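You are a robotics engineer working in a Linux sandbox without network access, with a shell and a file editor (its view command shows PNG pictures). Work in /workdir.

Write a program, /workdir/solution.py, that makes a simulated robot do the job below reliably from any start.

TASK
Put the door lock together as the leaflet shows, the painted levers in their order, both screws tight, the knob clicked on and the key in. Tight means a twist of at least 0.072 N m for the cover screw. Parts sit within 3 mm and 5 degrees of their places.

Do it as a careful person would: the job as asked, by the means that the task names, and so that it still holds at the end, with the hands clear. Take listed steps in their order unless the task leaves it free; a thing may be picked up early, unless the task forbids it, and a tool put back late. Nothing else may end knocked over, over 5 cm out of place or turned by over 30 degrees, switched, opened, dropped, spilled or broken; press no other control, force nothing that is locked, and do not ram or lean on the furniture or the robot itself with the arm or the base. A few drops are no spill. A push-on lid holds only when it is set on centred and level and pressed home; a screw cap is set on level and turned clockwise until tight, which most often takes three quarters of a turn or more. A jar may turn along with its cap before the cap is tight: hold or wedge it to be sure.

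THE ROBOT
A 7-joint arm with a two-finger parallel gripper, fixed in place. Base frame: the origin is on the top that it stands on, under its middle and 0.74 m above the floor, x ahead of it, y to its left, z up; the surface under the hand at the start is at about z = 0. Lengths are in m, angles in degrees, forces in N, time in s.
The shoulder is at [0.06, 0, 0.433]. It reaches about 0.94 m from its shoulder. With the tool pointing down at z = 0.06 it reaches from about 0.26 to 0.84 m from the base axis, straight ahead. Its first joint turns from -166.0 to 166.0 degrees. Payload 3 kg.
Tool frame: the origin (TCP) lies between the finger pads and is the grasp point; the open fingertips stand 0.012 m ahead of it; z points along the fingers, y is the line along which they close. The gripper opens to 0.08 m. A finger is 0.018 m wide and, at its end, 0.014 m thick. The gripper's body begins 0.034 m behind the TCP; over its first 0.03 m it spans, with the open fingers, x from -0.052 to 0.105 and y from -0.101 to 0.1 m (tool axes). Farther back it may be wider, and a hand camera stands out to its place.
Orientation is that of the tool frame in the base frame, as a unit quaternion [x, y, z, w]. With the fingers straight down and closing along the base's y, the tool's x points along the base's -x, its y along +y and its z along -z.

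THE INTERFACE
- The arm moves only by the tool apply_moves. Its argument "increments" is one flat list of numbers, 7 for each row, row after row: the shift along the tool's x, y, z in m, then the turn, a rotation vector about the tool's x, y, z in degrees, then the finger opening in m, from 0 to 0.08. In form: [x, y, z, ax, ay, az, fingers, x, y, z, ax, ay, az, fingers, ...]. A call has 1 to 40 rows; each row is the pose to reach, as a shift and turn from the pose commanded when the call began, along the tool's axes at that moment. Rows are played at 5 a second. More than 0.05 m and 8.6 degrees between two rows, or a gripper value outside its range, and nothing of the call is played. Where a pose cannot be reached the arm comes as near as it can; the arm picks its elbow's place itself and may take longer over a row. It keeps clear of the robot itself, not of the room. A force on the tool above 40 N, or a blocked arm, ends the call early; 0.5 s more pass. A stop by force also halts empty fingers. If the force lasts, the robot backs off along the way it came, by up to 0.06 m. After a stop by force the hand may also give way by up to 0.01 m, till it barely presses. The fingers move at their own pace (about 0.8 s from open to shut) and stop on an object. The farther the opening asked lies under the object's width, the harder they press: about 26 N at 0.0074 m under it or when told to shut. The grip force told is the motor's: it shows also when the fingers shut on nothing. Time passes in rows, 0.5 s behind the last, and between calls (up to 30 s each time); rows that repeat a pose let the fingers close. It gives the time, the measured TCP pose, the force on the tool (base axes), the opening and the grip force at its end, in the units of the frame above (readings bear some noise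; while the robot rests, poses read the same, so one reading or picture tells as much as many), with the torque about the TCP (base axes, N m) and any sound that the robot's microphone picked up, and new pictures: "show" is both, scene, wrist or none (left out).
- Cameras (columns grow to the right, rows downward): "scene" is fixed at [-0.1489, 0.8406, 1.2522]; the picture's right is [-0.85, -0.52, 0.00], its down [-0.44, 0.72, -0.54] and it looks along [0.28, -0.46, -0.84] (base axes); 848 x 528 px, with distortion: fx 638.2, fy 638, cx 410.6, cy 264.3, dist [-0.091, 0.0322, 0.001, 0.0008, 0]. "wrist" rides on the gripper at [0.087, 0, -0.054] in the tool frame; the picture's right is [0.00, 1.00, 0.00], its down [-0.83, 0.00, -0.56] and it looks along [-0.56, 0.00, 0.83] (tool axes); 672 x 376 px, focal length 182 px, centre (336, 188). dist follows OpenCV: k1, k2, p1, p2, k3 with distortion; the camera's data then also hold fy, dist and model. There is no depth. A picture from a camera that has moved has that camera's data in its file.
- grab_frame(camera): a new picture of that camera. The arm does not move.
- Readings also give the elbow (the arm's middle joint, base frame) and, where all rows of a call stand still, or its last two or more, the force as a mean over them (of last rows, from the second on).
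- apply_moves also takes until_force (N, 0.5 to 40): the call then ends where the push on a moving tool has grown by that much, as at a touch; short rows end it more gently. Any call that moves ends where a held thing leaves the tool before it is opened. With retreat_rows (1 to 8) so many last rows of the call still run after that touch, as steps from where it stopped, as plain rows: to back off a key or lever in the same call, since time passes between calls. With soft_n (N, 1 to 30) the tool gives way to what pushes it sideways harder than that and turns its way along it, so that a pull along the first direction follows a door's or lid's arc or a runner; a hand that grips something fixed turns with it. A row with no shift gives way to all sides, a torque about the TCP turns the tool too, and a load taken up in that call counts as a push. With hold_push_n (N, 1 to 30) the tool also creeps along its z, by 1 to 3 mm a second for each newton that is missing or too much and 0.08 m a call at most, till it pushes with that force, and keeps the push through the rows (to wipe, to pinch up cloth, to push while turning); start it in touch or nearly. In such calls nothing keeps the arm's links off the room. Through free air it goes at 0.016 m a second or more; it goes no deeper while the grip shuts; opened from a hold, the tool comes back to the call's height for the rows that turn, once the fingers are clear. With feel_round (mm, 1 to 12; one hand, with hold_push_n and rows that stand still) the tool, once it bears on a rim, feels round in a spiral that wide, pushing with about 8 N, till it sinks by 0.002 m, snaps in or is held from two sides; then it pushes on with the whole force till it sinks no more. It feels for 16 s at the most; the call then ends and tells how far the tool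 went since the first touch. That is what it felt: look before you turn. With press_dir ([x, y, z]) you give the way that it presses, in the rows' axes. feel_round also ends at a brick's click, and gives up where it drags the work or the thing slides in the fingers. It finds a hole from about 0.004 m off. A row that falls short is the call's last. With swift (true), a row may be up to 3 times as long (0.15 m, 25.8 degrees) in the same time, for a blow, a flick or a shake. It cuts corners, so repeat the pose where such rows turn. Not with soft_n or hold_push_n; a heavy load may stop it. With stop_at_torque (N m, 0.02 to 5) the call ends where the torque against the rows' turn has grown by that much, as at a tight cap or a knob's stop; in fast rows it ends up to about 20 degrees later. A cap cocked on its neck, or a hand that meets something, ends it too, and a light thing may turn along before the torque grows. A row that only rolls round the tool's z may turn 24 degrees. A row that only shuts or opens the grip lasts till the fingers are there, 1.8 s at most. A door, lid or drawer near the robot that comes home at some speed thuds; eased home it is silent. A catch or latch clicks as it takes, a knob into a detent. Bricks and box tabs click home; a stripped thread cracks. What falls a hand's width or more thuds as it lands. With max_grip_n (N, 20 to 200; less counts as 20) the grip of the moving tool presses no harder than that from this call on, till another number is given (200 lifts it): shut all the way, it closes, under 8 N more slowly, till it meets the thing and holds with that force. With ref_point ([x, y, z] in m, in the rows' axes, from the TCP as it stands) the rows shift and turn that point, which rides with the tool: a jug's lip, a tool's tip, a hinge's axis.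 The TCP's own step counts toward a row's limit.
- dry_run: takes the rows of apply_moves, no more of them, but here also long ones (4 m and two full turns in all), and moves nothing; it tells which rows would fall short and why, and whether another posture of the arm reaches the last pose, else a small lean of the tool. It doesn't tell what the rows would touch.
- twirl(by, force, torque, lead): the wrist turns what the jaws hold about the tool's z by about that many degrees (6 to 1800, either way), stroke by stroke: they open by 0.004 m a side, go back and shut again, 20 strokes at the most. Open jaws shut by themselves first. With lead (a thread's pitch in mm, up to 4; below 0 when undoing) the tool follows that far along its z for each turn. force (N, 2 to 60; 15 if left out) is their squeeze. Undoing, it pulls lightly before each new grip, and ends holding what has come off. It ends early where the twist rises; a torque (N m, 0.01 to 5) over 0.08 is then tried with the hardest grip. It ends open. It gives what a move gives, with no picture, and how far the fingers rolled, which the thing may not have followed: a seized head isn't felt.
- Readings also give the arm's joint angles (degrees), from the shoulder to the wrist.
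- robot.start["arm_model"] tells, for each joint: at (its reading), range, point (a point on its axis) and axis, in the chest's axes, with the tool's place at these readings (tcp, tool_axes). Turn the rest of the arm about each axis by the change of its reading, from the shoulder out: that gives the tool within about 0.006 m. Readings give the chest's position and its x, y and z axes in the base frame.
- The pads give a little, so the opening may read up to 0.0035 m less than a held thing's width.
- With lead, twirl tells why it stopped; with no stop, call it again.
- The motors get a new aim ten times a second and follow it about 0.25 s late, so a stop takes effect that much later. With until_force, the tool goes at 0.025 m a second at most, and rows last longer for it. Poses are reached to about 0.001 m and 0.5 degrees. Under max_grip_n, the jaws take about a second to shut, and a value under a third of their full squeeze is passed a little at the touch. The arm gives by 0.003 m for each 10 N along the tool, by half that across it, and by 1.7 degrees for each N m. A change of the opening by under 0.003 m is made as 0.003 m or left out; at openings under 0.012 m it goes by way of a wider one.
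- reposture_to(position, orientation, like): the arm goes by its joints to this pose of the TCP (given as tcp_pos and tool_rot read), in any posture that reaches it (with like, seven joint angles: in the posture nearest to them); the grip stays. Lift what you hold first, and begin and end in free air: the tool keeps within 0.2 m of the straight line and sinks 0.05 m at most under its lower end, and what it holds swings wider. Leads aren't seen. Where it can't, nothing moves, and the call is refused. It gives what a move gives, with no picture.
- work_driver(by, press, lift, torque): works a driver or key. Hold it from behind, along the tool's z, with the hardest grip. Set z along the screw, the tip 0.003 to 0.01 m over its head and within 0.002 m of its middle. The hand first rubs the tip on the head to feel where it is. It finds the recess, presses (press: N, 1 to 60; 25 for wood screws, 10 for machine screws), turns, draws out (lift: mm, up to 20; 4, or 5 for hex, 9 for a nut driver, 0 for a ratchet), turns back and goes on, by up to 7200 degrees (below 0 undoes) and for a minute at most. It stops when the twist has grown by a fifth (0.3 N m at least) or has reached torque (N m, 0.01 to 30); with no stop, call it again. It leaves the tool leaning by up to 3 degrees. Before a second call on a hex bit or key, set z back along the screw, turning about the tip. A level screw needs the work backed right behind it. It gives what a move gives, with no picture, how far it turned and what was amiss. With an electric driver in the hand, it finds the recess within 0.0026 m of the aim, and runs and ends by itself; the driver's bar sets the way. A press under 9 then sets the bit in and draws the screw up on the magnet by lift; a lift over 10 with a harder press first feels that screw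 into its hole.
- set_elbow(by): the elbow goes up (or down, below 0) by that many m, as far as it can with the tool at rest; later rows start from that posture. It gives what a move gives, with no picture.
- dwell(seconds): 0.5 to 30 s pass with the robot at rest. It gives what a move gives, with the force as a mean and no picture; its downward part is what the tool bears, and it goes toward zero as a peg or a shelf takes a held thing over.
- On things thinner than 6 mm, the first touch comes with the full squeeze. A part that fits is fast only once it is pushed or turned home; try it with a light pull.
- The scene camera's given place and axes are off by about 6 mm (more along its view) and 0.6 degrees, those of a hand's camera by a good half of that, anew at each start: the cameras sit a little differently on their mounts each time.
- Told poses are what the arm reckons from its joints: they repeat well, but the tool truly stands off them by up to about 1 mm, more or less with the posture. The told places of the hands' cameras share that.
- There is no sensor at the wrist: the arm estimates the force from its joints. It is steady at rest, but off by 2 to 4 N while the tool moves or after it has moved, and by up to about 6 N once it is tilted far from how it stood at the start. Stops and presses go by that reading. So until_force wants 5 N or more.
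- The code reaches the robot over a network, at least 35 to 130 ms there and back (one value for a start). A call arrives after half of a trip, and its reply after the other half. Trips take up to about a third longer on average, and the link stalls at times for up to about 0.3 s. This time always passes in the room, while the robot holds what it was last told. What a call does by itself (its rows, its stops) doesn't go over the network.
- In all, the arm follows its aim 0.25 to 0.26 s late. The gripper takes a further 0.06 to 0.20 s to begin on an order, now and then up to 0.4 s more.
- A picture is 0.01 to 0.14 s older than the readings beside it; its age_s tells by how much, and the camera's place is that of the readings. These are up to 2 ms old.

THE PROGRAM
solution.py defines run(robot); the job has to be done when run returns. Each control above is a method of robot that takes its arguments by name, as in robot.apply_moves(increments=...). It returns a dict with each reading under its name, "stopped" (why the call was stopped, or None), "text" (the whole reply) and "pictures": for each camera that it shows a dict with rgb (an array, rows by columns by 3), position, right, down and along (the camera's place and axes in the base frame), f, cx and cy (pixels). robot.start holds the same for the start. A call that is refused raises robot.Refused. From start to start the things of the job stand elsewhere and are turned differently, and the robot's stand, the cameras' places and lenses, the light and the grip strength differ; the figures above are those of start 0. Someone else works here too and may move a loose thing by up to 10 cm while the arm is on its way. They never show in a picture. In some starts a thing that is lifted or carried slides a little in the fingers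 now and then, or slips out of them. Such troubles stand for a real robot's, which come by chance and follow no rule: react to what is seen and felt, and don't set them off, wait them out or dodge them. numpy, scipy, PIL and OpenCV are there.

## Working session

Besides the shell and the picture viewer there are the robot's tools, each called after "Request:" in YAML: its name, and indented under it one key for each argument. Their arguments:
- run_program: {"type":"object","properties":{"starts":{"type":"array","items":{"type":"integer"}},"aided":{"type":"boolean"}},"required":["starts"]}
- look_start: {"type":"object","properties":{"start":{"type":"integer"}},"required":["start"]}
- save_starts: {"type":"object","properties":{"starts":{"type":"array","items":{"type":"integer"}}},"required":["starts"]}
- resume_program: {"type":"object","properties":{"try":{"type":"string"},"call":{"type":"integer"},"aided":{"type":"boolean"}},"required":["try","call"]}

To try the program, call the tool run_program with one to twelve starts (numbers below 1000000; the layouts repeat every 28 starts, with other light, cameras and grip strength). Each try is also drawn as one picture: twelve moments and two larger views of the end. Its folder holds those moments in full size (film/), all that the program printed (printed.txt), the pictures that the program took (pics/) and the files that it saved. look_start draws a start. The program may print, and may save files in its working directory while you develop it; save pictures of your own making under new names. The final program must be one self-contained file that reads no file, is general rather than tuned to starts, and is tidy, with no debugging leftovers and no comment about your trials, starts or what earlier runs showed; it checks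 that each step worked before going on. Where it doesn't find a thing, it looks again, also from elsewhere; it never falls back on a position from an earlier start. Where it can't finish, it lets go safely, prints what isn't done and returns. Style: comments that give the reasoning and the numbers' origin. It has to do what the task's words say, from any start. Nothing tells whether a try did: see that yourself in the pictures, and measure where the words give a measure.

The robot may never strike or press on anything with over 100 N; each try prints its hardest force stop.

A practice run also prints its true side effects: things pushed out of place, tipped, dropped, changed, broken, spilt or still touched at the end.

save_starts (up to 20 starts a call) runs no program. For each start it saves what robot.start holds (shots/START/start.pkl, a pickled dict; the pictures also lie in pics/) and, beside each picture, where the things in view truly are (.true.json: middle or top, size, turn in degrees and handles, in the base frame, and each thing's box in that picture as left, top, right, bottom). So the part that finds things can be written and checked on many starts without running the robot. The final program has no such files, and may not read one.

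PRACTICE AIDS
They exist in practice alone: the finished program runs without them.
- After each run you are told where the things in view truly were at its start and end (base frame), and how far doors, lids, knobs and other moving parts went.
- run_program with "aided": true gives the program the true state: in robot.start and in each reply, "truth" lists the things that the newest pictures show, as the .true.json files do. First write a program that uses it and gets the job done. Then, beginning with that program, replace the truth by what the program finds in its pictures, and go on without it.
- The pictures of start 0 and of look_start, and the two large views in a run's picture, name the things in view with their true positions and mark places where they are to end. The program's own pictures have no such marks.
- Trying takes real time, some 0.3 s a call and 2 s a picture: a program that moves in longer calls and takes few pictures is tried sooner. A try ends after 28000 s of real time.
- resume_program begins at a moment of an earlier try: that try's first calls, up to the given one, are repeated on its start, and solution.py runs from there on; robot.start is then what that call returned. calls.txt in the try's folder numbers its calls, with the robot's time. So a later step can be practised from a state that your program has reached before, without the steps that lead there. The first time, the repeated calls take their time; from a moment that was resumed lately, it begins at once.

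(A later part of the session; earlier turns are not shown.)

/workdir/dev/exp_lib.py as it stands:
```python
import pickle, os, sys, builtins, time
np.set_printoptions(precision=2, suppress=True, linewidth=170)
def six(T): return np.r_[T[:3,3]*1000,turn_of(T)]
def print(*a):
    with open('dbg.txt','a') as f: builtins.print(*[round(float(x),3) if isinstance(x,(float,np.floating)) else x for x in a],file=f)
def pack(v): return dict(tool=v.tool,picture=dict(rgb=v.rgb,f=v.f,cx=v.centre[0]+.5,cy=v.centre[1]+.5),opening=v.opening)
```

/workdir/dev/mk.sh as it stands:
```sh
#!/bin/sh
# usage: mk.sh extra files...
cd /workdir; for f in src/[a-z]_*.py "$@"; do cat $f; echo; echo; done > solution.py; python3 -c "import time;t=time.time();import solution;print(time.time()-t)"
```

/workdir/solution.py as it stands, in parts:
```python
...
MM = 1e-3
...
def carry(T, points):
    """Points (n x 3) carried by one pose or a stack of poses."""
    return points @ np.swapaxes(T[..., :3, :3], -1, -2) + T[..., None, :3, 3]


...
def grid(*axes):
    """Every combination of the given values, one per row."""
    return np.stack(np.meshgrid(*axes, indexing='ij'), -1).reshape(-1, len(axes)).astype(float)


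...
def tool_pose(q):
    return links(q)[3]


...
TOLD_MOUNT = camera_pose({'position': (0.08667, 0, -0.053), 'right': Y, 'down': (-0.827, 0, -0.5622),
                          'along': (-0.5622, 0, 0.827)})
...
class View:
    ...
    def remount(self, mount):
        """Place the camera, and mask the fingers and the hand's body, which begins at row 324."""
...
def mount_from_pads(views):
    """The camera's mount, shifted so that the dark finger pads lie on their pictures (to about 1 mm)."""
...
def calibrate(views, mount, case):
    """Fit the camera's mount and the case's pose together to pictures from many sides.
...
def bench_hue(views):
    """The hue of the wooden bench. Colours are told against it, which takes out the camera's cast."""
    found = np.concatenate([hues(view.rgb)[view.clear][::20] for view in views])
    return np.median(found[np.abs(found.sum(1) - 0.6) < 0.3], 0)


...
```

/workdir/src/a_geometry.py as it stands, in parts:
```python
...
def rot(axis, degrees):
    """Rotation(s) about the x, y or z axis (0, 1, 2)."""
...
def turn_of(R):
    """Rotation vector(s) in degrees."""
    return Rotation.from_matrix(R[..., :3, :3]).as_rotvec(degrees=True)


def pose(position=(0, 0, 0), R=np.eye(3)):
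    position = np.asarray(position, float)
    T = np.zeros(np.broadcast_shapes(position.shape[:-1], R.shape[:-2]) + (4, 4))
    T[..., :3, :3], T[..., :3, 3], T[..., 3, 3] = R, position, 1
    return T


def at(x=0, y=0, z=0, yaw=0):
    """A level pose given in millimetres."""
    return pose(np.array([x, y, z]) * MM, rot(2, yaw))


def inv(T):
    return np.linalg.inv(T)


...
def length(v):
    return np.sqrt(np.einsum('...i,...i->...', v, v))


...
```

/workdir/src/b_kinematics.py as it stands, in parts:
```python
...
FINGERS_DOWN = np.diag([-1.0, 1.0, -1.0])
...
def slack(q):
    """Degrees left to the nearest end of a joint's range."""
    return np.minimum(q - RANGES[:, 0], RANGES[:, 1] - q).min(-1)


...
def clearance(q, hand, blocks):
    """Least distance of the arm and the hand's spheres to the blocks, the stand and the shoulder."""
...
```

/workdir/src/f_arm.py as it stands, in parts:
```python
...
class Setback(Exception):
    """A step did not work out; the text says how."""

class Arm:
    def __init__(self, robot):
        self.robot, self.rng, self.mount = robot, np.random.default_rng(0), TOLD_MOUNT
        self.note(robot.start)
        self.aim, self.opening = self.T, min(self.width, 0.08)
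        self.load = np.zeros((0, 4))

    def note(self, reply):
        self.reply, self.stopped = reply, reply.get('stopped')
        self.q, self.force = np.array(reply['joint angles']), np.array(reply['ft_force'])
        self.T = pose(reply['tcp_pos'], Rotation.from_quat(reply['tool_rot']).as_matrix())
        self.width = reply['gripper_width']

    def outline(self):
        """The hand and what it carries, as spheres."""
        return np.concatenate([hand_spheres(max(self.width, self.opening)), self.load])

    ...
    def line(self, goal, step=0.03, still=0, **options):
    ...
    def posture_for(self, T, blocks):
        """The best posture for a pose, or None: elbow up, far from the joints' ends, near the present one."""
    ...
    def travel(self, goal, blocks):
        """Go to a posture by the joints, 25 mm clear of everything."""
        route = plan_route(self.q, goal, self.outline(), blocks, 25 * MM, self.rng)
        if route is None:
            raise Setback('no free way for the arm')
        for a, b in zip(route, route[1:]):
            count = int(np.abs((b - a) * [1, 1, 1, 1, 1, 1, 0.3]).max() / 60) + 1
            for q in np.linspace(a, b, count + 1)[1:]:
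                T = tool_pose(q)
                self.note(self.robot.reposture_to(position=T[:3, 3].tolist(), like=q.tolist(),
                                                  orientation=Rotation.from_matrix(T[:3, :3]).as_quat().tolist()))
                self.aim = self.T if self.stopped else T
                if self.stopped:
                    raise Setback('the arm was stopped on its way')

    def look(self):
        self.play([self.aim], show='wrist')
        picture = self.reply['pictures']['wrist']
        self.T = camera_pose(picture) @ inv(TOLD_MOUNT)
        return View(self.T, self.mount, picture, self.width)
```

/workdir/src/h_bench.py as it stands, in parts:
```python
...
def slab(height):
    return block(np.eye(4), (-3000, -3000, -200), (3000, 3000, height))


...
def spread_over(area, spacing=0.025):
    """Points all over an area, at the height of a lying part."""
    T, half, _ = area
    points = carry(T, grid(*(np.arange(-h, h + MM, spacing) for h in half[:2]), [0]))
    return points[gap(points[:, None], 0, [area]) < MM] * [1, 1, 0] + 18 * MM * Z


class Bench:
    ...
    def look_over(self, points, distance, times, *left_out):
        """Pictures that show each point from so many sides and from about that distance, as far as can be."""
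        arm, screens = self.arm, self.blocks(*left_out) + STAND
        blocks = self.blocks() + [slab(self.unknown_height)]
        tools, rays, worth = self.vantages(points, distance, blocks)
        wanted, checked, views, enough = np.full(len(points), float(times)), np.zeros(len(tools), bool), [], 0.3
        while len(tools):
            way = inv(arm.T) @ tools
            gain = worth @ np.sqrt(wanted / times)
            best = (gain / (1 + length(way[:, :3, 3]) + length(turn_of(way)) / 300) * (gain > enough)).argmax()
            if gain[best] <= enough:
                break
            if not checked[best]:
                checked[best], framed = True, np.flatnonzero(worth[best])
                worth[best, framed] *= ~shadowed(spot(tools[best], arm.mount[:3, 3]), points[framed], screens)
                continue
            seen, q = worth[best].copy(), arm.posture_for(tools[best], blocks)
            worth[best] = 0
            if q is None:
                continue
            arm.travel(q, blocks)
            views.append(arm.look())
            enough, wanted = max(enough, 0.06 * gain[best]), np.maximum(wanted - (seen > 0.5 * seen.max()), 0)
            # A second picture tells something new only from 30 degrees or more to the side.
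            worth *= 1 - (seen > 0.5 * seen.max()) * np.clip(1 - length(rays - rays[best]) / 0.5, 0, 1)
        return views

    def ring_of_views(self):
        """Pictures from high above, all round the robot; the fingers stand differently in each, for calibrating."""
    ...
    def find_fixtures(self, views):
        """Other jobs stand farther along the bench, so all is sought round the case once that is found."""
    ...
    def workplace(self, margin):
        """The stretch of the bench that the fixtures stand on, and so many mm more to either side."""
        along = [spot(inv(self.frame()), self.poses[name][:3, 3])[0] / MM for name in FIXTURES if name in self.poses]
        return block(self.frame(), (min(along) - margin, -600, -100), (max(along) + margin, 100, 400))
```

```bash
cd /workdir; tail -n 30 runs/015_*/dbg.txt
```

```text
==> runs/015_start0/dbg.txt <==
pads [-2.    3.9  -2.18  0.    0.    0.  ]
case [316.64 185.42   0.04   0.     0.01 -89.92] 1.044 0.728
leaflet [511.9  231.99   0.53  45.89 -46.07 -81.45] 0.82 0.526
drivers [495.72 -94.99   0.    -0.    -0.   -91.44] 0.872 0.497
rack [338.67 445.8    0.1    0.02   0.01 -88.28] 1.059 0.66
pin block [389.92 -88.15   0.     0.    -0.    77.77] 1.234 0.82
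cal 7 [-1.63  3.33 -1.32  0.08 -0.14 -0.02] [316.19 184.68  -0.23   0.08   0.02 -90.13] 70.8

==> runs/015_start18/dbg.txt <==
pads [ 0.   -1.62 -4.73  0.    0.    0.  ]
case [413.64 315.37  -0.    -0.     0.     0.11] 1.031 0.664
leaflet [394.37 512.31   0.52  58.99  -1.47  -2.58] 0.859 0.552
drivers [624.88 496.52  -0.     0.     0.   -20.59] 0.346 0.207
rack [104.89 326.72   0.04   0.01   0.    -7.14] 1.038 0.721
pin block [684.38 307.98   0.    -0.     0.    -4.05] 1.102 0.629
high 5 77.8
drivers [721.26 513.33   0.     0.    -0.     0.39] 0.721 0.516
cal 7 [ 0.02 -1.65 -3.93  0.06 -0.11  0.07] [415.14 314.29  -1.19   0.02   0.03  -0.  ] 110.0
survey 19 197.0 17.189

==> runs/015_start5/dbg.txt <==
pads [-1.    0.03 -3.61  0.    0.    0.  ]
case [ 282.56 -163.42   -0.13   -0.04    0.   -135.12] 1.097 0.835
leaflet [ 459.77 -275.25    0.52   28.17  -68.08 -120.33] 0.887 0.574
drivers [ 191.45 -505.91    0.     -0.01   -0.   -125.95] 0.797 0.588
rack [ 540.74   49.97   -0.15    0.02    0.01 -138.71] 1.079 0.75
pin block [ 146.38 -409.17    0.01   -0.     -0.   -145.32] 1.258 0.905
cal 6 [-0.59 -0.96 -3.55 -0.17 -0.   -0.01] [ 283.28 -162.47   -0.46    0.     -0.09 -135.12] 67.5

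==> runs/015_start9/dbg.txt <==
pads [-2.    0.59 -4.43  0.    0.    0.  ]
case [ 263.81 -263.85    0.04    0.      0.01  -90.55] 1.071 0.631
leaflet [ 459.98 -199.51    0.5    45.25  -47.12  -83.26] 0.855 0.544
drivers [ 492.08 -543.55   -0.      0.     -0.    -78.41] 0.837 0.491
rack [286.48  50.29   0.02  -0.     0.   -92.1 ] 0.969 0.633
pin block [ 351.07 -546.13    0.      0.      0.    -76.82] 1.097 0.691
cal 7 [-2.25 -0.26 -3.36 -0.03  0.05 -0.3 ] [ 263.95 -264.67   -0.67   -0.04    0.15  -90.09] 65.3
```

```bash
cd /workdir; for s in 0 5 9; do tail -n 3 runs/015_start$s/calls.txt | cut -c1-400; done; ls runs/015_start0/pics | tail -2
```

```text
60 100.2 s reposture_to
61 101.9 s reposture_to
62 103.7 s reposture_to
68 119.0 s reposture_to
69 120.9 s reposture_to
70 122.9 s reposture_to
62 103.0 s reposture_to
63 105.1 s reposture_to
64 107.4 s reposture_to
071_wrist.json
071_wrist.png
```

```bash
cd /workdir; cat >> dev/exp_lib.py <<'E'
import traceback
class Proxy:
    def __init__(s,r): s.r=r; s.start=r.start; s.Refused=r.Refused; s.n=0; s.truth={}; s.eat(r.start)
    def eat(s,r):
        for t in r.get('truth',[]): s.truth[t['name']]=t
    def __getattr__(s,name):
        def f(**k):
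            d={a:(np.round(b,3).tolist() if a in('position',) else np.round(b).astype(int).tolist() if a=='like' else (len(b)//7,np.round(np.array(b[-7:])*[1e3,1e3,1e3,1,1,1,1e3],1).tolist()) if a=='increments' else b) for a,b in k.items() if a!='orientation'}
            with open('trace.txt','a') as o:
                try: r=getattr(s.r,name)(**k)
                except s.Refused as e: o.write(f'REFUSED {name} {d} {e}\n'); raise
                s.n+=1; s.eat(r)
                o.write(f"{s.n} {name} {d} -> "+(f"t={r['clock']} p={r['tcp_pos']} F={r['ft_force']} w={r['gripper_width']} q={np.round(r['joint angles']).astype(int).tolist()} {r['stopped'] or ''} {' '.join(l for l in r['text'].splitlines() if 'heard' in l)}" if 'tcp_pos' in r else r['text'][:300])+'\n')
            return r
        return f
def guarded(f):
    def run(robot):
        try: f(Proxy(robot))
        except Exception: print(traceback.format_exc())
    return run
E
cat > dev/exp2.py <<'E'
@guarded
def run(robot):
    a=Arm(robot); rng=a.rng; out=[]
    a.line(at(z=max(0,340-a.aim[2,3]*1000))@a.aim)
    a.travel(a.posture_for(at(330,0,330)@pose(R=FINGERS_DOWN),[]),[])
    def dry(G,w=.02):
        D=inv(a.aim)@G; return robot.dry_run(increments=np.r_[D[:3,3],turn_of(D),w].tolist())
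    for G in (at(300,0,60),at(230,0,30),at(200,0,30),at(100,0,110),at(180,0,200),at(900,0,30)):
        r=dry(G@pose(R=FINGERS_DOWN)); print(r)
    a.travel(a.posture_for(at(330,0,330,180)@pose(R=FINGERS_DOWN),[]),[])
    for k in range(60):
        while 1:
            G=at(yaw=rng.uniform(-100,100))@at(rng.uniform(150,330),0,rng.uniform(150,250),rng.uniform(0,360))@pose(R=FINGERS_DOWN@rot(1,rng.choice([0,0,15,30])))
            if length((G-a.T)[:3,3])>.15: continue
            q=a.posture_for(G,[])
            if q is not None and np.abs(q-a.q).max()<50 and clearance(np.linspace(a.q,q,9),a.outline(),[slab(80)]).min()>.02: break
        c=clearance(q,a.outline(),[])
        try: a.travel(q,[]); ok=1
        except robot.Refused: ok=0
        print(ok,q.round(),(G[:3,3]*1000).round(),c*1000,slack(q))
E
dev/mk.sh dev/exp_lib.py dev/exp2.py
```

```text
1.7538671493530273
```

Request:
run_program:
  starts: [14]
  aided: true

```text
start 14: the simulator could not run this start; take another
```

```bash
cd /workdir; head -6 runs/016_*/dbg.txt | cut -c1-700; tail -n +7 runs/016_*/dbg.txt | sort | head -24 | tr -s ' '
```

```text
{'stopped': None, 'text': "would fall short: row 1 (row 1: the arm would meet the robot's body; short by 0.227 m and 0.0 degrees; another posture of the arm reaches the last pose)", 'would fall short': "row 1 (row 1: the arm would meet the robot's body; short by 0.227 m and 0.0 degrees; another posture of the arm reaches the last pose)", 'truth': [{'name': 'deadbolt', 'centre': [0.283, 0.394, 0.012], 'size': [0.124, 0.03, 0.019], 'yaw': -88.0, 'tilt': 13, 'foot_top_z': [-0.001, 0.026]}, {'name': 'red-painted lock lever', 'centre': [0.299, 0.256, 0.016], 'size': [0.102, 0.026, 0.002], 'yaw': -48.0, 'tilt': 0, 'foot_top_z': [0.015, 0.018]}, {'name':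 'blue-painted lock lever', 'centre': [0.182,
{'stopped': None, 'text': "would fall short: row 1 (row 1: the arm would meet the robot's body; short by 0.281 m and 0.0 degrees; no clear posture reaches the last pose from here; it does with the tool turned by [0.0, 30.0, 0.0] degrees about the base axes)", 'would fall short': "row 1 (row 1: the arm would meet the robot's body; short by 0.281 m and 0.0 degrees; no clear posture reaches the last pose from here; it does with the tool turned by [0.0, 30.0, 0.0] degrees about the base axes)", 'truth': [{'name': 'deadbolt', 'centre': [0.283, 0.394, 0.012], 'size': [0.124, 0.03, 0.019], 'yaw': -88.0, 'tilt': 13, 'foot_top_z': [-0.001, 0.026]}, {'name': 'red-painted lock lever', 'centre': [0.299,
{'stopped': None, 'text': "would fall short: row 1 (row 1: the arm would meet the robot's body; short by 0.308 m and 0.0 degrees; no clear posture reaches the last pose from here)", 'would fall short': "row 1 (row 1: the arm would meet the robot's body; short by 0.308 m and 0.0 degrees; no clear posture reaches the last pose from here)", 'truth': [{'name': 'deadbolt', 'centre': [0.283, 0.394, 0.012], 'size': [0.124, 0.03, 0.019], 'yaw': -88.0, 'tilt': 13, 'foot_top_z': [-0.001, 0.026]}, {'name': 'red-painted lock lever', 'centre': [0.299, 0.256, 0.016], 'size': [0.102, 0.026, 0.002], 'yaw': -48.0, 'tilt': 0, 'foot_top_z': [0.015, 0.018]}, {'name': 'blue-painted lock lever', 'centre': [0.182,
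{'stopped': None, 'text': "would fall short: row 1 (row 1: the arm would meet the robot's body; short by 0.294 m and 0.0 degrees; no clear posture reaches the last pose from here)", 'would fall short': "row 1 (row 1: the arm would meet the robot's body; short by 0.294 m and 0.0 degrees; no clear posture reaches the last pose from here)", 'truth': [{'name': 'deadbolt', 'centre': [0.283, 0.394, 0.012], 'size': [0.124, 0.03, 0.019], 'yaw': -88.0, 'tilt': 13, 'foot_top_z': [-0.001, 0.026]}, {'name': 'red-painted lock lever', 'centre': [0.299, 0.256, 0.016], 'size': [0.102, 0.026, 0.002], 'yaw': -48.0, 'tilt': 0, 'foot_top_z': [0.015, 0.018]}, {'name': 'blue-painted lock lever', 'centre': [0.182,
{'stopped': None, 'text': "would fall short: row 1 (row 1: the arm would meet the robot's body; short by 0.174 m and 0.0 degrees; no clear posture reaches the last pose from here)", 'would fall short': "row 1 (row 1: the arm would meet the robot's body; short by 0.174 m and 0.0 degrees; no clear posture reaches the last pose from here)", 'truth': [{'name': 'deadbolt', 'centre': [0.283, 0.394, 0.012], 'size': [0.124, 0.03, 0.019], 'yaw': -88.0, 'tilt': 13, 'foot_top_z': [-0.001, 0.026]}, {'name': 'red-painted lock lever', 'centre': [0.299, 0.256, 0.016], 'size': [0.102, 0.026, 0.002], 'yaw': -48.0, 'tilt': 0, 'foot_top_z': [0.015, 0.018]}, {'name': 'blue-painted lock lever', 'centre': [0.182,
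{'stopped': None, 'text': 'would fall short: row 1 (row 1: joint 1, 2 at its end (1 is at the shoulder); short by 0.061 m and 0.0 degrees; no clear posture reaches the last pose from here)', 'would fall short': 'row 1 (row 1: joint 1, 2 at its end (1 is at the shoulder); short by 0.061 m and 0.0 degrees; no clear posture reaches the last pose from here)', 'truth': [{'name': 'deadbolt', 'centre': [0.283, 0.394, 0.012], 'size': [0.124, 0.03, 0.019], 'yaw': -88.0, 'tilt': 13, 'foot_top_z': [-0.001, 0.026]}, {'name': 'red-painted lock lever', 'centre': [0.299, 0.256, 0.016], 'size': [0.102, 0.026, 0.002], 'yaw': -48.0, 'tilt': 0, 'foot_top_z': [0.015, 0.018]}, {'name': 'blue-painted lock lever',
```

```bash
cd /workdir; tail -n 3 runs/016_*/trace.txt | cut -c1-250; ps aux --sort=-%cpu | head -4 | cut -c1-150
python3 - <<'E'
p='dev/exp_lib.py'; s=open(p).read()
s=s.replace('''        try: f(Proxy(robot))
        except Exception: print(traceback.format_exc())''','''        import signal,threading
        def late(*a): raise KeyboardInterrupt('watchdog')
        signal.signal(signal.SIGALRM,late); signal.alarm(LIMIT)
        t=threading.Timer(LIMIT+60,lambda:os._exit(1)); t.daemon=True; t.start()
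        try: f(Proxy(robot))
        except BaseException: print(traceback.format_exc())
        signal.alarm(0); t.cancel()''').replace('import traceback','import traceback\nLIMIT=600')
open(p,'w').write(s)
E
```

```text
9 dry_run {'increments': (1, [150.0, 0.0, 130.0, 0.0, 0.0, -0.0, 20.0])} -> would fall short: row 1 (row 1: the arm would meet the robot's body; short by 0.174 m and 0.0 degrees; no clear posture reaches the last pose from here)
10 dry_run {'increments': (1, [-570.0, 0.0, 300.0, 0.0, 0.0, -0.0, 20.0])} -> would fall short: row 1 (row 1: joint 1, 2 at its end (1 is at the shoulder); short by 0.061 m and 0.0 degrees; no clear posture reaches the last pose from here)
11 reposture_to {'position': [0.33, 0.0, 0.33], 'like': [57, -82, -62, 169, -61, 87, -133]} -> t=12.1 p=[0.3298, 0.0002, 0.33] F=[-0.4, 1.3, -0.4] w=0.0799 q=[55, -78, -61, 169, -60, 84, -134]  
USER       PID %CPU %MEM    VSZ   RSS TTY      STAT START   TIME COMMAND
root         1  0.2  0.3  64916 12972 ?        S<Ll 08:51   1:21 /process_api --firecracker-init --addr 0.0.0.0:2024 --max-ws-buffer-size 32768 --bloc
root      3213  0.1  0.0      0     0 ?        I    17:57   0:00 [kdamond.0]
```

```bash
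cd /workdir; grep -n "LIMIT" dev/exp_lib.py | head; python3 - <<'E'
p='src/f_arm.py'; s=open(p).read()
s=s.replace('''                T = tool_pose(q)
                self.note(self.robot.reposture_to(position=T[:3, 3].tolist(), like=q.tolist(),
                                                  orientation=Rotation.from_matrix(T[:3, :3]).as_quat().tolist()))
                self.aim = self.T if self.stopped else T
                if self.stopped:
                    raise Setback('the arm was stopped on its way')
''','''                self.reposture(q)

    def reposture(self, q):
        T = tool_pose(q)
        try:
            self.note(self.robot.reposture_to(position=T[:3, 3].tolist(), like=q.tolist(),
                                              orientation=Rotation.from_matrix(T[:3, :3]).as_quat().tolist()))
        except self.robot.Refused as refusal:
            raise NoWay(f'the arm refused a move ({refusal})') from None
        self.aim = self.T if self.stopped else T
        if self.stopped:
            raise Setback(f'the arm was stopped on its way ({self.stopped})')
''').replace("raise Setback('no free way for the arm')","raise NoWay('there is no free way for the arm')").replace('''class Arm:''','''class NoWay(Setback):
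    """The arm cannot get somewhere; nothing was touched."""


class Arm:''')
open(p,'w').write(s)
p='src/h_bench.py'; s=open(p).read()
s=s.replace('''            arm.travel(q, blocks)
            views.append(arm.look())
''','''            try:
                arm.travel(q, blocks)
            except NoWay:
                continue
            views.append(arm.look())
''').replace("        while len(tools):\n","        for _ in range(min(2 * len(tools), 900)):\n")
open(p,'w').write(s)
E
cat > dev/exp1.py <<'E'
LIMIT=700
@guarded
def run(robot):
    a=Arm(robot); b=Bench(a); log={}
    try:
        V=b.ring_of_views(); log['ring']=[pack(v) for v in V]
        a.mount=mount_from_pads(V); print('pads',six(inv(TOLD_MOUNT)@a.mount))
        for v in V: v.remount(a.mount)
        b.wood=bench_hue(V); b.find_fixtures(V)
        if len(b.poses)<5:
            W=b.look_over(spread_over(b.workplace(300),.06),.5,2); log['high']=[pack(v) for v in W]; print('high',len(W),a.reply['clock'])
            b.find_fixtures(V+W)
        if len(b.poses)<5: return
        b.unknown_height=80
        C=b.look_over(carry(b.poses['case'],grid([-80,0,100],[-60,0,60],[46])*MM),.22,6,'case'); log['case']=[pack(v) for v in C]
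        a.mount,b.poses['case']=calibrate(C,a.mount,b.poses['case']); print('cal',len(C),six(inv(TOLD_MOUNT)@a.mount),six(b.poses['case']),a.reply['clock'])
        del V,C
        S=b.look_over(spread_over(b.workplace(300)),.24,3); log['survey']=[pack(v) for v in S]; print('survey',len(S),a.reply['clock'],time.process_time())
    finally:
        log.update(poses=b.poses,mount=a.mount,truth=robot.truth); pickle.dump(log,open('log.pkl','wb'))
E
dev/mk.sh dev/exp_lib.py dev/exp1.py; grep -n "while " solution.py
```

```text
8:LIMIT=600
27:        signal.signal(signal.SIGALRM,late); signal.alarm(LIMIT)
28:        t=threading.Timer(LIMIT+60,lambda:os._exit(1)); t.daemon=True; t.start()
1.9430749416351318
305:            while i < len(way) - 1:
963:        while open_.any() and len(kept) < count:
```

Request:
run_program:
  starts: [3,4,5,7,8,9,20,21]
  aided: true

```text
start 3: the program ran to its end; ended at 226 s after 130 calls; force stops 0; side effects: none; picture: runs/017_start3/film.png
truly, at the start (base frame, m): deadbolt middle [0.497, 0.369, 0.01], turned 105.0 degrees; red-painted lock lever middle [0.294, 0.371, 0.016], turned -85.0 degrees; blue-painted lock lever middle [0.138, 0.358, 0.016], turned -85.0 degrees; yellow-painted lock lever middle [0.344, 0.375, 0.016], turned -85.0 degrees; green-painted lock lever middle [0.242, 0.367, 0.016], turned -85.0 degrees; orange-painted lock lever middle [0.189, 0.362, 0.016], turned -85.0 degrees; latch bolt middle [0.126, 0.451, 0.009], turned 41.0 degrees; lock cover middle [0.145, -0.25, 0.007], turned -106.0 degrees; bolt keep middle [0.202, -0.509, 0.012], turned -159.0 degrees; follower middle [0.441, 0.042, 0.011], turned -17.0 degrees; latch spring middle [0.317, 0.286, 0.013], turned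 87.0 degrees; snib middle [0.481, -0.087, 0.01], turned -116.0 degrees; square spindle middle [0.281, -0.294, 0.033], turned -101.0 degrees; door key middle [0.277, -0.339, 0.042], turned -101.0 degrees; knob rose middle [0.376, 0.159, 0.008], turned -105.0 degrees; cover screw middle [0.4, -0.368, 0.008], turned -163.0 degrees
truly, at the end (base frame, m): deadbolt middle [0.497, 0.369, 0.01], turned 105.0 degrees; red-painted lock lever middle [0.294, 0.371, 0.016], turned -85.0 degrees; blue-painted lock lever middle [0.138, 0.358, 0.016], turned -85.0 degrees; yellow-painted lock lever middle [0.344, 0.375, 0.016], turned -85.0 degrees; green-painted lock lever middle [0.242, 0.367, 0.016], turned -85.0 degrees; orange-painted lock lever middle [0.189, 0.362, 0.016], turned -85.0 degrees; latch bolt middle [0.126, 0.451, 0.009], turned 41.0 degrees; lock cover middle [0.145, -0.25, 0.007], turned -106.0 degrees; follower middle [0.441, 0.042, 0.011], turned -17.0 degrees; latch spring middle [0.317, 0.286, 0.013], turned 87.0 degrees; snib middle [0.481, -0.087, 0.01], turned -116.0 degrees; square spindle middle [0.281, -0.294, 0.033], turned -101.0 degrees; door key middle [0.277, -0.339, 0.042], turned -101.0 degrees; knob rose middle [0.376, 0.159, 0.008], turned -105.0 degrees; oval door knob middle [0.139, 0.272, 0.03], turned 2.0 degrees; electric cross screwdriver middle [0.492, -0.35, 0.159], turned -77.0 degrees

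start 4: the program ran to its end; ended at 225 s after 124 calls; force stops 0; side effects: none; picture: runs/017_start4/film.png
truly, at the start (base frame, m): deadbolt middle [0.091, 0.731, 0.013], turned -55.0 degrees; red-painted lock lever middle [0.312, 0.692, 0.016], turned -84.0 degrees; blue-painted lock lever middle [0.157, 0.675, 0.016], turned -84.0 degrees; yellow-painted lock lever middle [0.362, 0.697, 0.016], turned -84.0 degrees; green-painted lock lever middle [0.26, 0.686, 0.016], turned -84.0 degrees; orange-painted lock lever middle [0.208, 0.68, 0.016], turned -84.0 degrees; latch bolt middle [0.124, 0.565, 0.015], turned 52.0 degrees; lock cover middle [0.196, 0.027, 0.007], turned -88.0 degrees; bolt keep middle [0.333, -0.166, 0.012], turned -24.0 degrees; follower middle [0.447, 0.321, 0.011], turned 84.0 degrees; latch spring middle [0.398, 0.553, 0.013], turned -26.0 degrees; snib middle [0.46, 0.221, 0.01], turned -45.0 degrees; square spindle middle [0.389, 0.025, 0.033], turned -71.0 degrees; door key middle [0.408, -0.016, 0.042], turned -71.0 degrees; knob rose middle [0.566, 0.624, 0.005], turned -7.0 degrees; oval door knob middle [0.451, 0.389, 0.024], turned 130.0 degrees
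truly, at the end (base frame, m): deadbolt middle [0.091, 0.731, 0.013], turned -55.0 degrees; red-painted lock lever middle [0.312, 0.692, 0.016], turned -84.0 degrees; blue-painted lock lever middle [0.157, 0.675, 0.016], turned -84.0 degrees; yellow-painted lock lever middle [0.362, 0.697, 0.016], turned -84.0 degrees; green-painted lock lever middle [0.26, 0.686, 0.016], turned -84.0 degrees; orange-painted lock lever middle [0.208, 0.68, 0.016], turned -84.0 degrees; latch bolt middle [0.124, 0.565, 0.015], turned 52.0 degrees; lock cover middle [0.196, 0.027, 0.007], turned -88.0 degrees; bolt keep middle [0.333, -0.166, 0.012], turned -24.0 degrees; follower middle [0.447, 0.321, 0.011], turned 84.0 degrees; latch spring middle [0.398, 0.553, 0.013], turned -26.0 degrees; snib middle [0.46, 0.221, 0.01], turned -45.0 degrees; square spindle middle [0.389, 0.025, 0.033], turned -71.0 degrees; door key middle [0.408, -0.016, 0.042], turned -71.0 degrees; knob rose middle [0.566, 0.624, 0.005], turned -7.0 degrees; oval door knob middle [0.451, 0.389, 0.024], turned 130.0 degrees

start 5: the program ran to its end; ended at 206 s after 116 calls; force stops 0; side effects: none; picture: runs/017_start5/film.png
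truly, at the start (base frame, m): deadbolt middle [0.696, 0.09, 0.021], turned 90.0 degrees; red-painted lock lever middle [0.628, 0.06, 0.016], turned -139.0 degrees; blue-painted lock lever middle [0.529, 0.174, 0.019], turned -161.0 degrees; yellow-painted lock lever middle [0.66, 0.022, 0.016], turned -140.0 degrees; green-painted lock lever middle [0.594, 0.1, 0.016], turned -139.0 degrees; orange-painted lock lever middle [0.558, 0.139, 0.016], turned -139.0 degrees; latch bolt middle [0.507, 0.197, 0.021], turned -38.0 degrees; lock cover middle [0.046, -0.264, 0.007], turned -149.0 degrees; bolt keep middle [-0.01, -0.487, 0.012], turned 23.0 degrees; follower middle [0.311, -0.331, 0.011], turned 8.0 degrees; latch spring middle [0.509, -0.158, 0.007], turned 159.0 degrees; snib middle [0.435, -0.21, 0.01], turned -111.0 degrees; square spindle middle [0.139, -0.414, 0.033], turned -145.0 degrees; door key middle [0.104, -0.443, 0.042], turned -145.0 degrees; knob rose middle [0.455, 0.034, 0.011], turned 112.0 degrees; oval door knob middle [0.293, -0.01, 0.024], turned 95.0 degrees
truly, at the end (base frame, m): deadbolt middle [0.696, 0.09, 0.021], turned 90.0 degrees; red-painted lock lever middle [0.628, 0.06, 0.016], turned -139.0 degrees; blue-painted lock lever middle [0.529, 0.174, 0.019], turned -161.0 degrees; yellow-painted lock lever middle [0.66, 0.022, 0.016], turned -140.0 degrees; green-painted lock lever middle [0.594, 0.1, 0.016], turned -139.0 degrees; orange-painted lock lever middle [0.558, 0.139, 0.016], turned -139.0 degrees; latch bolt middle [0.507, 0.197, 0.021], turned -38.0 degrees; lock cover middle [0.046, -0.264, 0.007], turned -149.0 degrees; bolt keep middle [-0.01, -0.487, 0.012], turned 23.0 degrees; follower middle [0.311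, -0.331, 0.011], turned 8.0 degrees; latch spring middle [0.509, -0.158, 0.007], turned 159.0 degrees; snib middle [0.435, -0.21, 0.01], turned -111.0 degrees; square spindle middle [0.139, -0.414, 0.033], turned -145.0 degrees; door key middle [0.104, -0.443, 0.042], turned -145.0 degrees; knob rose middle [0.455, 0.034, 0.011], turned 112.0 degrees; cover screw middle [0.184, -0.28, 0.008], turned 124.0 degrees

start 7: the program ran to its end; ended at 223 s after 128 calls; force stops 0; side effects: none; picture: runs/017_start7/film.png
truly, at the start (base frame, m): deadbolt middle [0.015, 0.31, 0.027], turned 27.0 degrees; red-painted lock lever middle [0.123, 0.362, 0.016], turned -48.0 degrees; blue-painted lock lever middle [0.008, 0.255, 0.016], turned -47.0 degrees; yellow-painted lock lever middle [0.16, 0.396, 0.016], turned -48.0 degrees; green-painted lock lever middle [0.085, 0.326, 0.016], turned -48.0 degrees; orange-painted lock lever middle [0.045, 0.291, 0.016], turned -48.0 degrees; latch bolt middle [0.254, 0.471, 0.009], turned -167.0 degrees; lock cover middle [0.463, -0.214, 0.007], turned -59.0 degrees; bolt keep middle [0.723, -0.243, 0.012], turned 54.0 degrees; follower middle [0.437, 0.169, 0.011], turned 83.0 degrees; latch spring middle [0.311, 0.353, 0.007], turned 99.0 degrees; snib middle [0.559, 0.048, 0.01], turned -115.0 degrees; square spindle middle [0.564, -0.116, 0.033], turned -39.0 degrees; door key middle [0.601, -0.141, 0.042], turned -39.0 degrees; knob rose middle [0.222, 0.036, 0.005], turned -27.0 degrees; oval door knob middle [0.325, 0.196, 0.024], turned -109.0 degrees
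truly, at the end (base frame, m): deadbolt middle [0.015, 0.31, 0.027], turned 27.0 degrees; red-painted lock lever middle [0.123, 0.362, 0.016], turned -48.0 degrees; blue-painted lock lever middle [0.008, 0.255, 0.016], turned -47.0 degrees; yellow-painted lock lever middle [0.16, 0.396, 0.016], turned -48.0 degrees; green-painted lock lever middle [0.085, 0.326, 0.016], turned -48.0 degrees; orange-painted lock lever middle [0.045, 0.291, 0.016], turned -48.0 degrees; latch bolt middle [0.254, 0.471, 0.009], turned -167.0 degrees; lock cover middle [0.463, -0.214, 0.007], turned -59.0 degrees; bolt keep middle [0.723, -0.243, 0.012], turned 54.0 degrees; follower middle [0.437, 0.169, 0.011], turned 83.0 degrees; latch spring middle [0.311, 0.353, 0.007], turned 99.0 degrees; snib middle [0.559, 0.048, 0.01], turned -115.0 degrees; square spindle middle [0.564, -0.116, 0.033], turned -39.0 degrees; door key middle [0.601, -0.141, 0.042], turned -39.0 degrees; knob rose middle [0.222, 0.036, 0.005], turned -27.0 degrees; oval door knob middle [0.325, 0.196, 0.024], turned -109.0 degrees

start 8: the program ran to its end; ended at 224 s after 125 calls; force stops 0; side effects: none; picture: runs/017_start8/film.png
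truly, at the start (base frame, m): deadbolt middle [0.359, 0.094, 0.028], turned 118.0 degrees; red-painted lock lever middle [0.358, 0.052, 0.021], turned -97.0 degrees; blue-painted lock lever middle [0.202, 0.07, 0.016], turned -97.0 degrees; yellow-painted lock lever middle [0.407, 0.046, 0.016], turned -97.0 degrees; green-painted lock lever middle [0.305, 0.058, 0.016], turned -97.0 degrees; orange-painted lock lever middle [0.253, 0.064, 0.016], turned -97.0 degrees; latch bolt middle [0.208, -0.295, 0.009], turned -92.0 degrees; lock cover middle [0.182, -0.556, 0.007], turned -126.0 degrees; bolt keep middle [0.333, -0.774, 0.012], turned -90.0 degrees; follower middle [0.468, -0.466, 0.011], turned 39.0 degrees; latch spring middle [0.073, -0.176, 0.007], turned 74.0 degrees; snib middle [0.46, -0.321, 0.01], turned -123.0 degrees; square spindle middle [0.376, -0.601, 0.033], turned -81.0 degrees; door key middle [0.387, -0.645, 0.042], turned -81.0 degrees; knob rose middle [0.461, -0.384, 0.005], turned 35.0 degrees; cover screw middle [0.291, -0.569, 0.008], turned 154.0 degrees
truly, at the end (base frame, m): yellow-painted lock lever middle [0.407, 0.046, 0.016], turned -97.0 degrees; latch bolt middle [0.208, -0.295, 0.009], turned -92.0 degrees; lock cover middle [0.182, -0.556, 0.007], turned -126.0 degrees; bolt keep middle [0.333, -0.774, 0.012], turned -90.0 degrees; follower middle [0.468, -0.466, 0.011], turned 39.0 degrees; latch spring middle [0.073, -0.176, 0.007], turned 74.0 degrees; snib middle [0.46, -0.321, 0.01], turned -123.0 degrees; square spindle middle [0.376, -0.601, 0.033], turned -81.0 degrees; door key middle [0.387, -0.645, 0.042], turned -81.0 degrees; knob rose middle [0.461, -0.384, 0.005], turned 35.0 degrees; cover screw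 middle [0.291, -0.569, 0.008], turned 154.0 degrees; cover screw middle [0.332, -0.46, 0.008], turned 65.0 degrees; oval door knob middle [0.585, 0.098, 0.024], turned 126.0 degrees; pin block middle [0.374, -0.59, 0.012], turned -81.0 degrees; cross screwdriver middle [0.502, -0.587, 0.101], turned -92.0 degrees; way bar (green end pushed in: it drives in; red: o middle [0.494, -0.671, 0.108], slid to 0.005 (shut -0.005, open 0.005)
truly, parts that move: way bar (green end pushed in: it drives in; red: o slides from -5 (shut) to 5 (open) mm: 5 at the start, 5 to 5 on the way, 5 at the end

start 9: the program ran to its end; ended at 194 s after 114 calls; force stops 0; side effects: none; picture: runs/017_start9/film.png
truly, at the start (base frame, m): deadbolt middle [0.309, 0.059, 0.023], turned -177.0 degrees; red-painted lock lever middle [0.342, 0.119, 0.016], turned -92.0 degrees; blue-painted lock lever middle [0.185, 0.125, 0.016], turned -92.0 degrees; yellow-painted lock lever middle [0.392, 0.117, 0.016], turned -92.0 degrees; green-painted lock lever middle [0.29, 0.121, 0.016], turned -92.0 degrees; orange-painted lock lever middle [0.236, 0.123, 0.016], turned -92.0 degrees; latch bolt middle [0.39, -0.074, 0.019], turned -39.0 degrees; lock cover middle [0.185, -0.556, 0.007], turned -90.0 degrees; bolt keep middle [0.228, -0.733, 0.012], turned 115.0 degrees; follower middle [0.369, -0.194, 0.011], turned -178.0 degrees; latch spring middle [0.268, -0.107, 0.007], turned 6.0 degrees; snib middle [0.399, -0.351, 0.01], turned -10.0 degrees; square spindle middle [0.357, -0.558, 0.033], turned -76.0 degrees; door key middle [0.371, -0.6, 0.042], turned -76.0 degrees; knob rose middle [0.496, 0.104, 0.005], turned 76.0 degrees; cover screw middle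 [0.15, -0.548, 0.009], turned 20.0 degrees
truly, at the end (base frame, m): deadbolt middle [0.309, 0.059, 0.023], turned -177.0 degrees; red-painted lock lever middle [0.342, 0.119, 0.016], turned -92.0 degrees; blue-painted lock lever middle [0.185, 0.125, 0.016], turned -92.0 degrees; yellow-painted lock lever middle [0.392, 0.117, 0.016], turned -92.0 degrees; green-painted lock lever middle [0.29, 0.121, 0.016], turned -92.0 degrees; orange-painted lock lever middle [0.236, 0.123, 0.016], turned -92.0 degrees; latch bolt middle [0.39, -0.074, 0.019], turned -39.0 degrees; lock cover middle [0.185, -0.556, 0.007], turned -90.0 degrees; bolt keep middle [0.228, -0.733, 0.012], turned 115.0 degrees; follower middle [0.369, -0.194, 0.011], turned -178.0 degrees; latch spring middle [0.268, -0.107, 0.007], turned 6.0 degrees; snib middle [0.399, -0.351, 0.01], turned -10.0 degrees; square spindle middle [0.357, -0.558, 0.033], turned -76.0 degrees; door key middle [0.371, -0.6, 0.042], turned -76.0 degrees; knob rose middle [0.496, 0.104, 0.005], turned 76.0 degrees; cover screw middle [0.15, -0.548, 0.009], turned 20.0 degrees

start 20: the program ran to its end; ended at 220 s after 120 calls; force stops 0; side effects: none; picture: runs/017_start20/film.png
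truly, at the start (base frame, m): deadbolt middle [0.417, 0.413, 0.02], turned 173.0 degrees; red-painted lock lever middle [0.377, 0.466, 0.03], turned -91.0 degrees; blue-painted lock lever middle [0.22, 0.468, 0.016], turned -90.0 degrees; yellow-painted lock lever middle [0.427, 0.465, 0.027], turned -89.0 degrees; green-painted lock lever middle [0.325, 0.469, 0.016], turned -90.0 degrees; orange-painted lock lever middle [0.272, 0.468, 0.016], turned -90.0 degrees; latch bolt middle [0.196, 0.478, 0.021], turned -126.0 degrees; lock cover middle [0.207, -0.175, 0.007], turned -87.0 degrees; bolt keep middle [0.152, -0.367, 0.012], turned -68.0 degrees; follower middle [0.38, 0.208, 0.011], turned -67.0 degrees; latch spring middle [0.537, 0.526, 0.007], turned 44.0 degrees; snib middle [0.453, -0.063, 0.01], turned 33.0 degrees; square spindle middle [0.349, -0.189, 0.033], turned -93.0 degrees; door key middle [0.35, -0.235, 0.042], turned -93.0 degrees; knob rose middle [0.162, 0.163, 0.005], turned 179.0 degrees; cover screw middle [0.288, -0.191, 0.008], turned -90.0 degrees
truly, at the end (base frame, m): deadbolt middle [0.417, 0.413, 0.02], turned 173.0 degrees; red-painted lock lever middle [0.377, 0.466, 0.03], turned -91.0 degrees; blue-painted lock lever middle [0.22, 0.468, 0.016], turned -90.0 degrees; yellow-painted lock lever middle [0.427, 0.465, 0.027], turned -89.0 degrees; green-painted lock lever middle [0.325, 0.469, 0.016], turned -90.0 degrees; orange-painted lock lever middle [0.272, 0.468, 0.016], turned -90.0 degrees; latch bolt middle [0.196, 0.478, 0.021], turned -126.0 degrees; lock cover middle [0.207, -0.175, 0.007], turned -87.0 degrees; bolt keep middle [0.152, -0.367, 0.012], turned -68.0 degrees; follower middle [0.38, 0.208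, 0.011], turned -67.0 degrees; latch spring middle [0.537, 0.526, 0.007], turned 44.0 degrees; snib middle [0.453, -0.063, 0.01], turned 33.0 degrees; square spindle middle [0.349, -0.189, 0.033], turned -93.0 degrees; door key middle [0.35, -0.235, 0.042], turned -93.0 degrees; knob rose middle [0.162, 0.163, 0.005], turned 179.0 degrees; oval door knob middle [0.228, 0.214, 0.024], turned 72.0 degrees

start 21: the program ran to its end; ended at 259 s after 141 calls; force stops 0; side effects: none; picture: runs/017_start21/film.png
truly, at the start (base frame, m): deadbolt middle [0.423, 0.412, 0.017], turned 55.0 degrees; red-painted lock lever middle [0.571, 0.292, 0.016], turned -114.0 degrees; blue-painted lock lever middle [0.427, 0.355, 0.016], turned -114.0 degrees; yellow-painted lock lever middle [0.617, 0.272, 0.016], turned -114.0 degrees; green-painted lock lever middle [0.523, 0.313, 0.016], turned -114.0 degrees; orange-painted lock lever middle [0.474, 0.334, 0.016], turned -114.0 degrees; latch bolt middle [0.554, 0.221, 0.015], turned -45.0 degrees; lock cover middle [0.145, -0.155, 0.007], turned -141.0 degrees; bolt keep middle [0.099, -0.336, 0.012], turned 84.0 degrees; follower middle [0.464, -0.058, 0.011], turned -62.0 degrees; latch spring middle [0.209, 0.107, 0.007], turned -162.0 degrees; snib middle [0.354, -0.182, 0.01], turned -160.0 degrees; square spindle middle [0.232, -0.257, 0.033], turned -141.0 degrees; door key middle [0.2, -0.288, 0.042], turned -141.0 degrees; knob rose middle [0.455, -0.149, 0.005], turned 23.0 degrees; oval door knob middle [0.624, 0.041, 0.024], turned -153.0 degrees
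truly, at the end (base frame, m): deadbolt middle [0.423, 0.412, 0.017], turned 55.0 degrees; red-painted lock lever middle [0.571, 0.292, 0.016], turned -114.0 degrees; blue-painted lock lever middle [0.427, 0.355, 0.016], turned -114.0 degrees; yellow-painted lock lever middle [0.617, 0.272, 0.016], turned -114.0 degrees; green-painted lock lever middle [0.523, 0.313, 0.016], turned -114.0 degrees; orange-painted lock lever middle [0.474, 0.334, 0.016], turned -114.0 degrees; latch bolt middle [0.554, 0.221, 0.015], turned -45.0 degrees; lock cover middle [0.145, -0.155, 0.007], turned -141.0 degrees; bolt keep middle [0.099, -0.336, 0.012], turned 84.0 degrees; follower middle [0.464, -0.058, 0.011], turned -62.0 degrees; latch spring middle [0.209, 0.107, 0.007], turned -162.0 degrees; snib middle [0.354, -0.182, 0.01], turned -160.0 degrees; square spindle middle [0.232, -0.257, 0.033], turned -141.0 degrees; door key middle [0.2, -0.288, 0.042], turned -141.0 degrees; knob rose middle [0.455, -0.149, 0.005], turned 23.0 degrees; oval door knob middle [0.624, 0.041, 0.024], turned -153.0 degrees
```

```bash
cd /workdir; for d in runs/017_*; do echo $d; grep -v -E "^(pads|case|rack|pin)" $d/dbg.txt | tr -s ' '; grep -B1 REFUSED $d/trace.txt | grep -o -E "REFUSED|'position.*\]\}" | tr '\n' ' ' | sed "s/'position'://g;s/'like'://g;s/,//g" | cut -c1-420; echo; done
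```

```text
runs/017_start20
leaflet [516.52 119.54 0.52 45.08 -47.4 -83.74] 0.936 0.589
drivers [ 458.39 -229.02 0.03 -0. -0.01 -90.95] 0.863 0.491
cal 7 [ 1.16 -4.02 0.66 -0.07 0.17 -0.12] [314.62 84.34 -0.89 -0.03 -0.02 -90.19] 64.6
survey 24 220.0 14.708

runs/017_start21
leaflet [ 530.56 -143.77 0.52 27.88 -68.38 -120.86] 0.78 0.402
drivers [ 274.33 -357.06 -0.01 -0. -0. -128.03] 0.748 0.421
cal 7 [-1.13 -0.51 -3.63 0.16 -0.21 0.38] [ 353.84 -21.72 -0.57 0.16 0. -135.01] 86.6
survey 25 259.0 13.494

runs/017_start3
leaflet [522.6 69.55 0.53 45.81 -46.21 -81.67] 0.903 0.553
drivers [ 483.36 -308.33 0. -0. -0. -76.59] 0.788 0.434
cal 7 [-1.23 1.5 -6.48 0.11 -0.21 -0.16] [314.87 -15.02 -0.36 0.04 0.01 -90.06] 77.4
survey 23 225.7 12.129
 [0.347 -0.103 0.132]  [-62 15 29 164 -52 11 -90]} REFUSED  [0.303 -0.126 0.148]  [-102 15 58 167 -100 18 -64]} 

runs/017_start4
leaflet [519.69 336.19 0.52 45.73 -46.35 -81.92] 0.754 0.508
drivers [494.49 6.78 0.01 0.01 0. -92.2 ] 0.826 0.431
cal 7 [ 1. -0.08 -1.95 -0.37 0.37 0.06] [314.16 283.91 -1.22 0.13 -0.01 -90.11] 71.8
survey 22 224.8 13.905
REFUSED  [0.25 0.283 0.193]  [-39 6 92 163 -112 25 -25]} 

runs/017_start5
leaflet [ 456.81 -273.41 0.53 28.57 -67.69 -119.64] 0.918 0.626
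drivers [ 191.78 -505.4 0. -0.01 -0. -125.95] 0.804 0.583
cal 6 [-0.81 -0.72 -3.71 -0.01 0.08 -0.09] [ 282.71 -162.54 -0.7 -0.11 -0.07 -135.02] 78.8
survey 21 205.9 13.799

runs/017_start7
leaflet [469.81 275.22 0.55 55.96 -22.68 -40.15] 0.878 0.557
drivers [692.45 -13.66 -0.02 -0.01 -0.02 -56.08] 0.896 0.589
cal 7 [-0.09 -4.68 5.95 0.22 0.06 -0.06] [375.02 71.24 -0.53 0. 0.05 -45.13] 64.8
survey 25 223.2 13.926
REFUSED  [-0.181 0.301 0.162]  [52 31 63 152 -67 30 -101]} 

runs/017_start8
leaflet [ 509.28 -263.69 0.49 45.94 -45.99 -81.27] 0.795 0.406
drivers [ 501.76 -629.84 0.01 -0. 0. -92.04] 0.691 0.488
cal 6 [ 0.4 0.73 0.42 0.22 -0.03 -0.27] [ 315.25 -315.71 -0.35 -0.02 -0.07 -89.95] 70.7
survey 23 223.9 15.331
 [0.263 0.108 0.287]  [-100 65 116 170 -49 80 44]} REFUSED  [0.263 0.108 0.167]  [-83 52 83 169 -74 60 51]}  [0.055 0.245 0.126]  [23 38 60 153 -51 62 24]} REFUSED  [0.06 0.261 0.216]  [-28 64 92 166 -66 68 73]} 

runs/017_start9
leaflet [ 459.73 -197.74 0.54 45.6 -46.58 -82.38] 0.823 0.526
drivers [ 492.59 -544.67 0. 0. -0. -78.44] 0.843 0.483
cal 7 [-2.27 -0.16 -3.38 0.01 0.05 -0.35] [ 263.88 -264.53 -0.79 -0.07 0.12 -90.05] 60.0
survey 23 194.2 15.256
```

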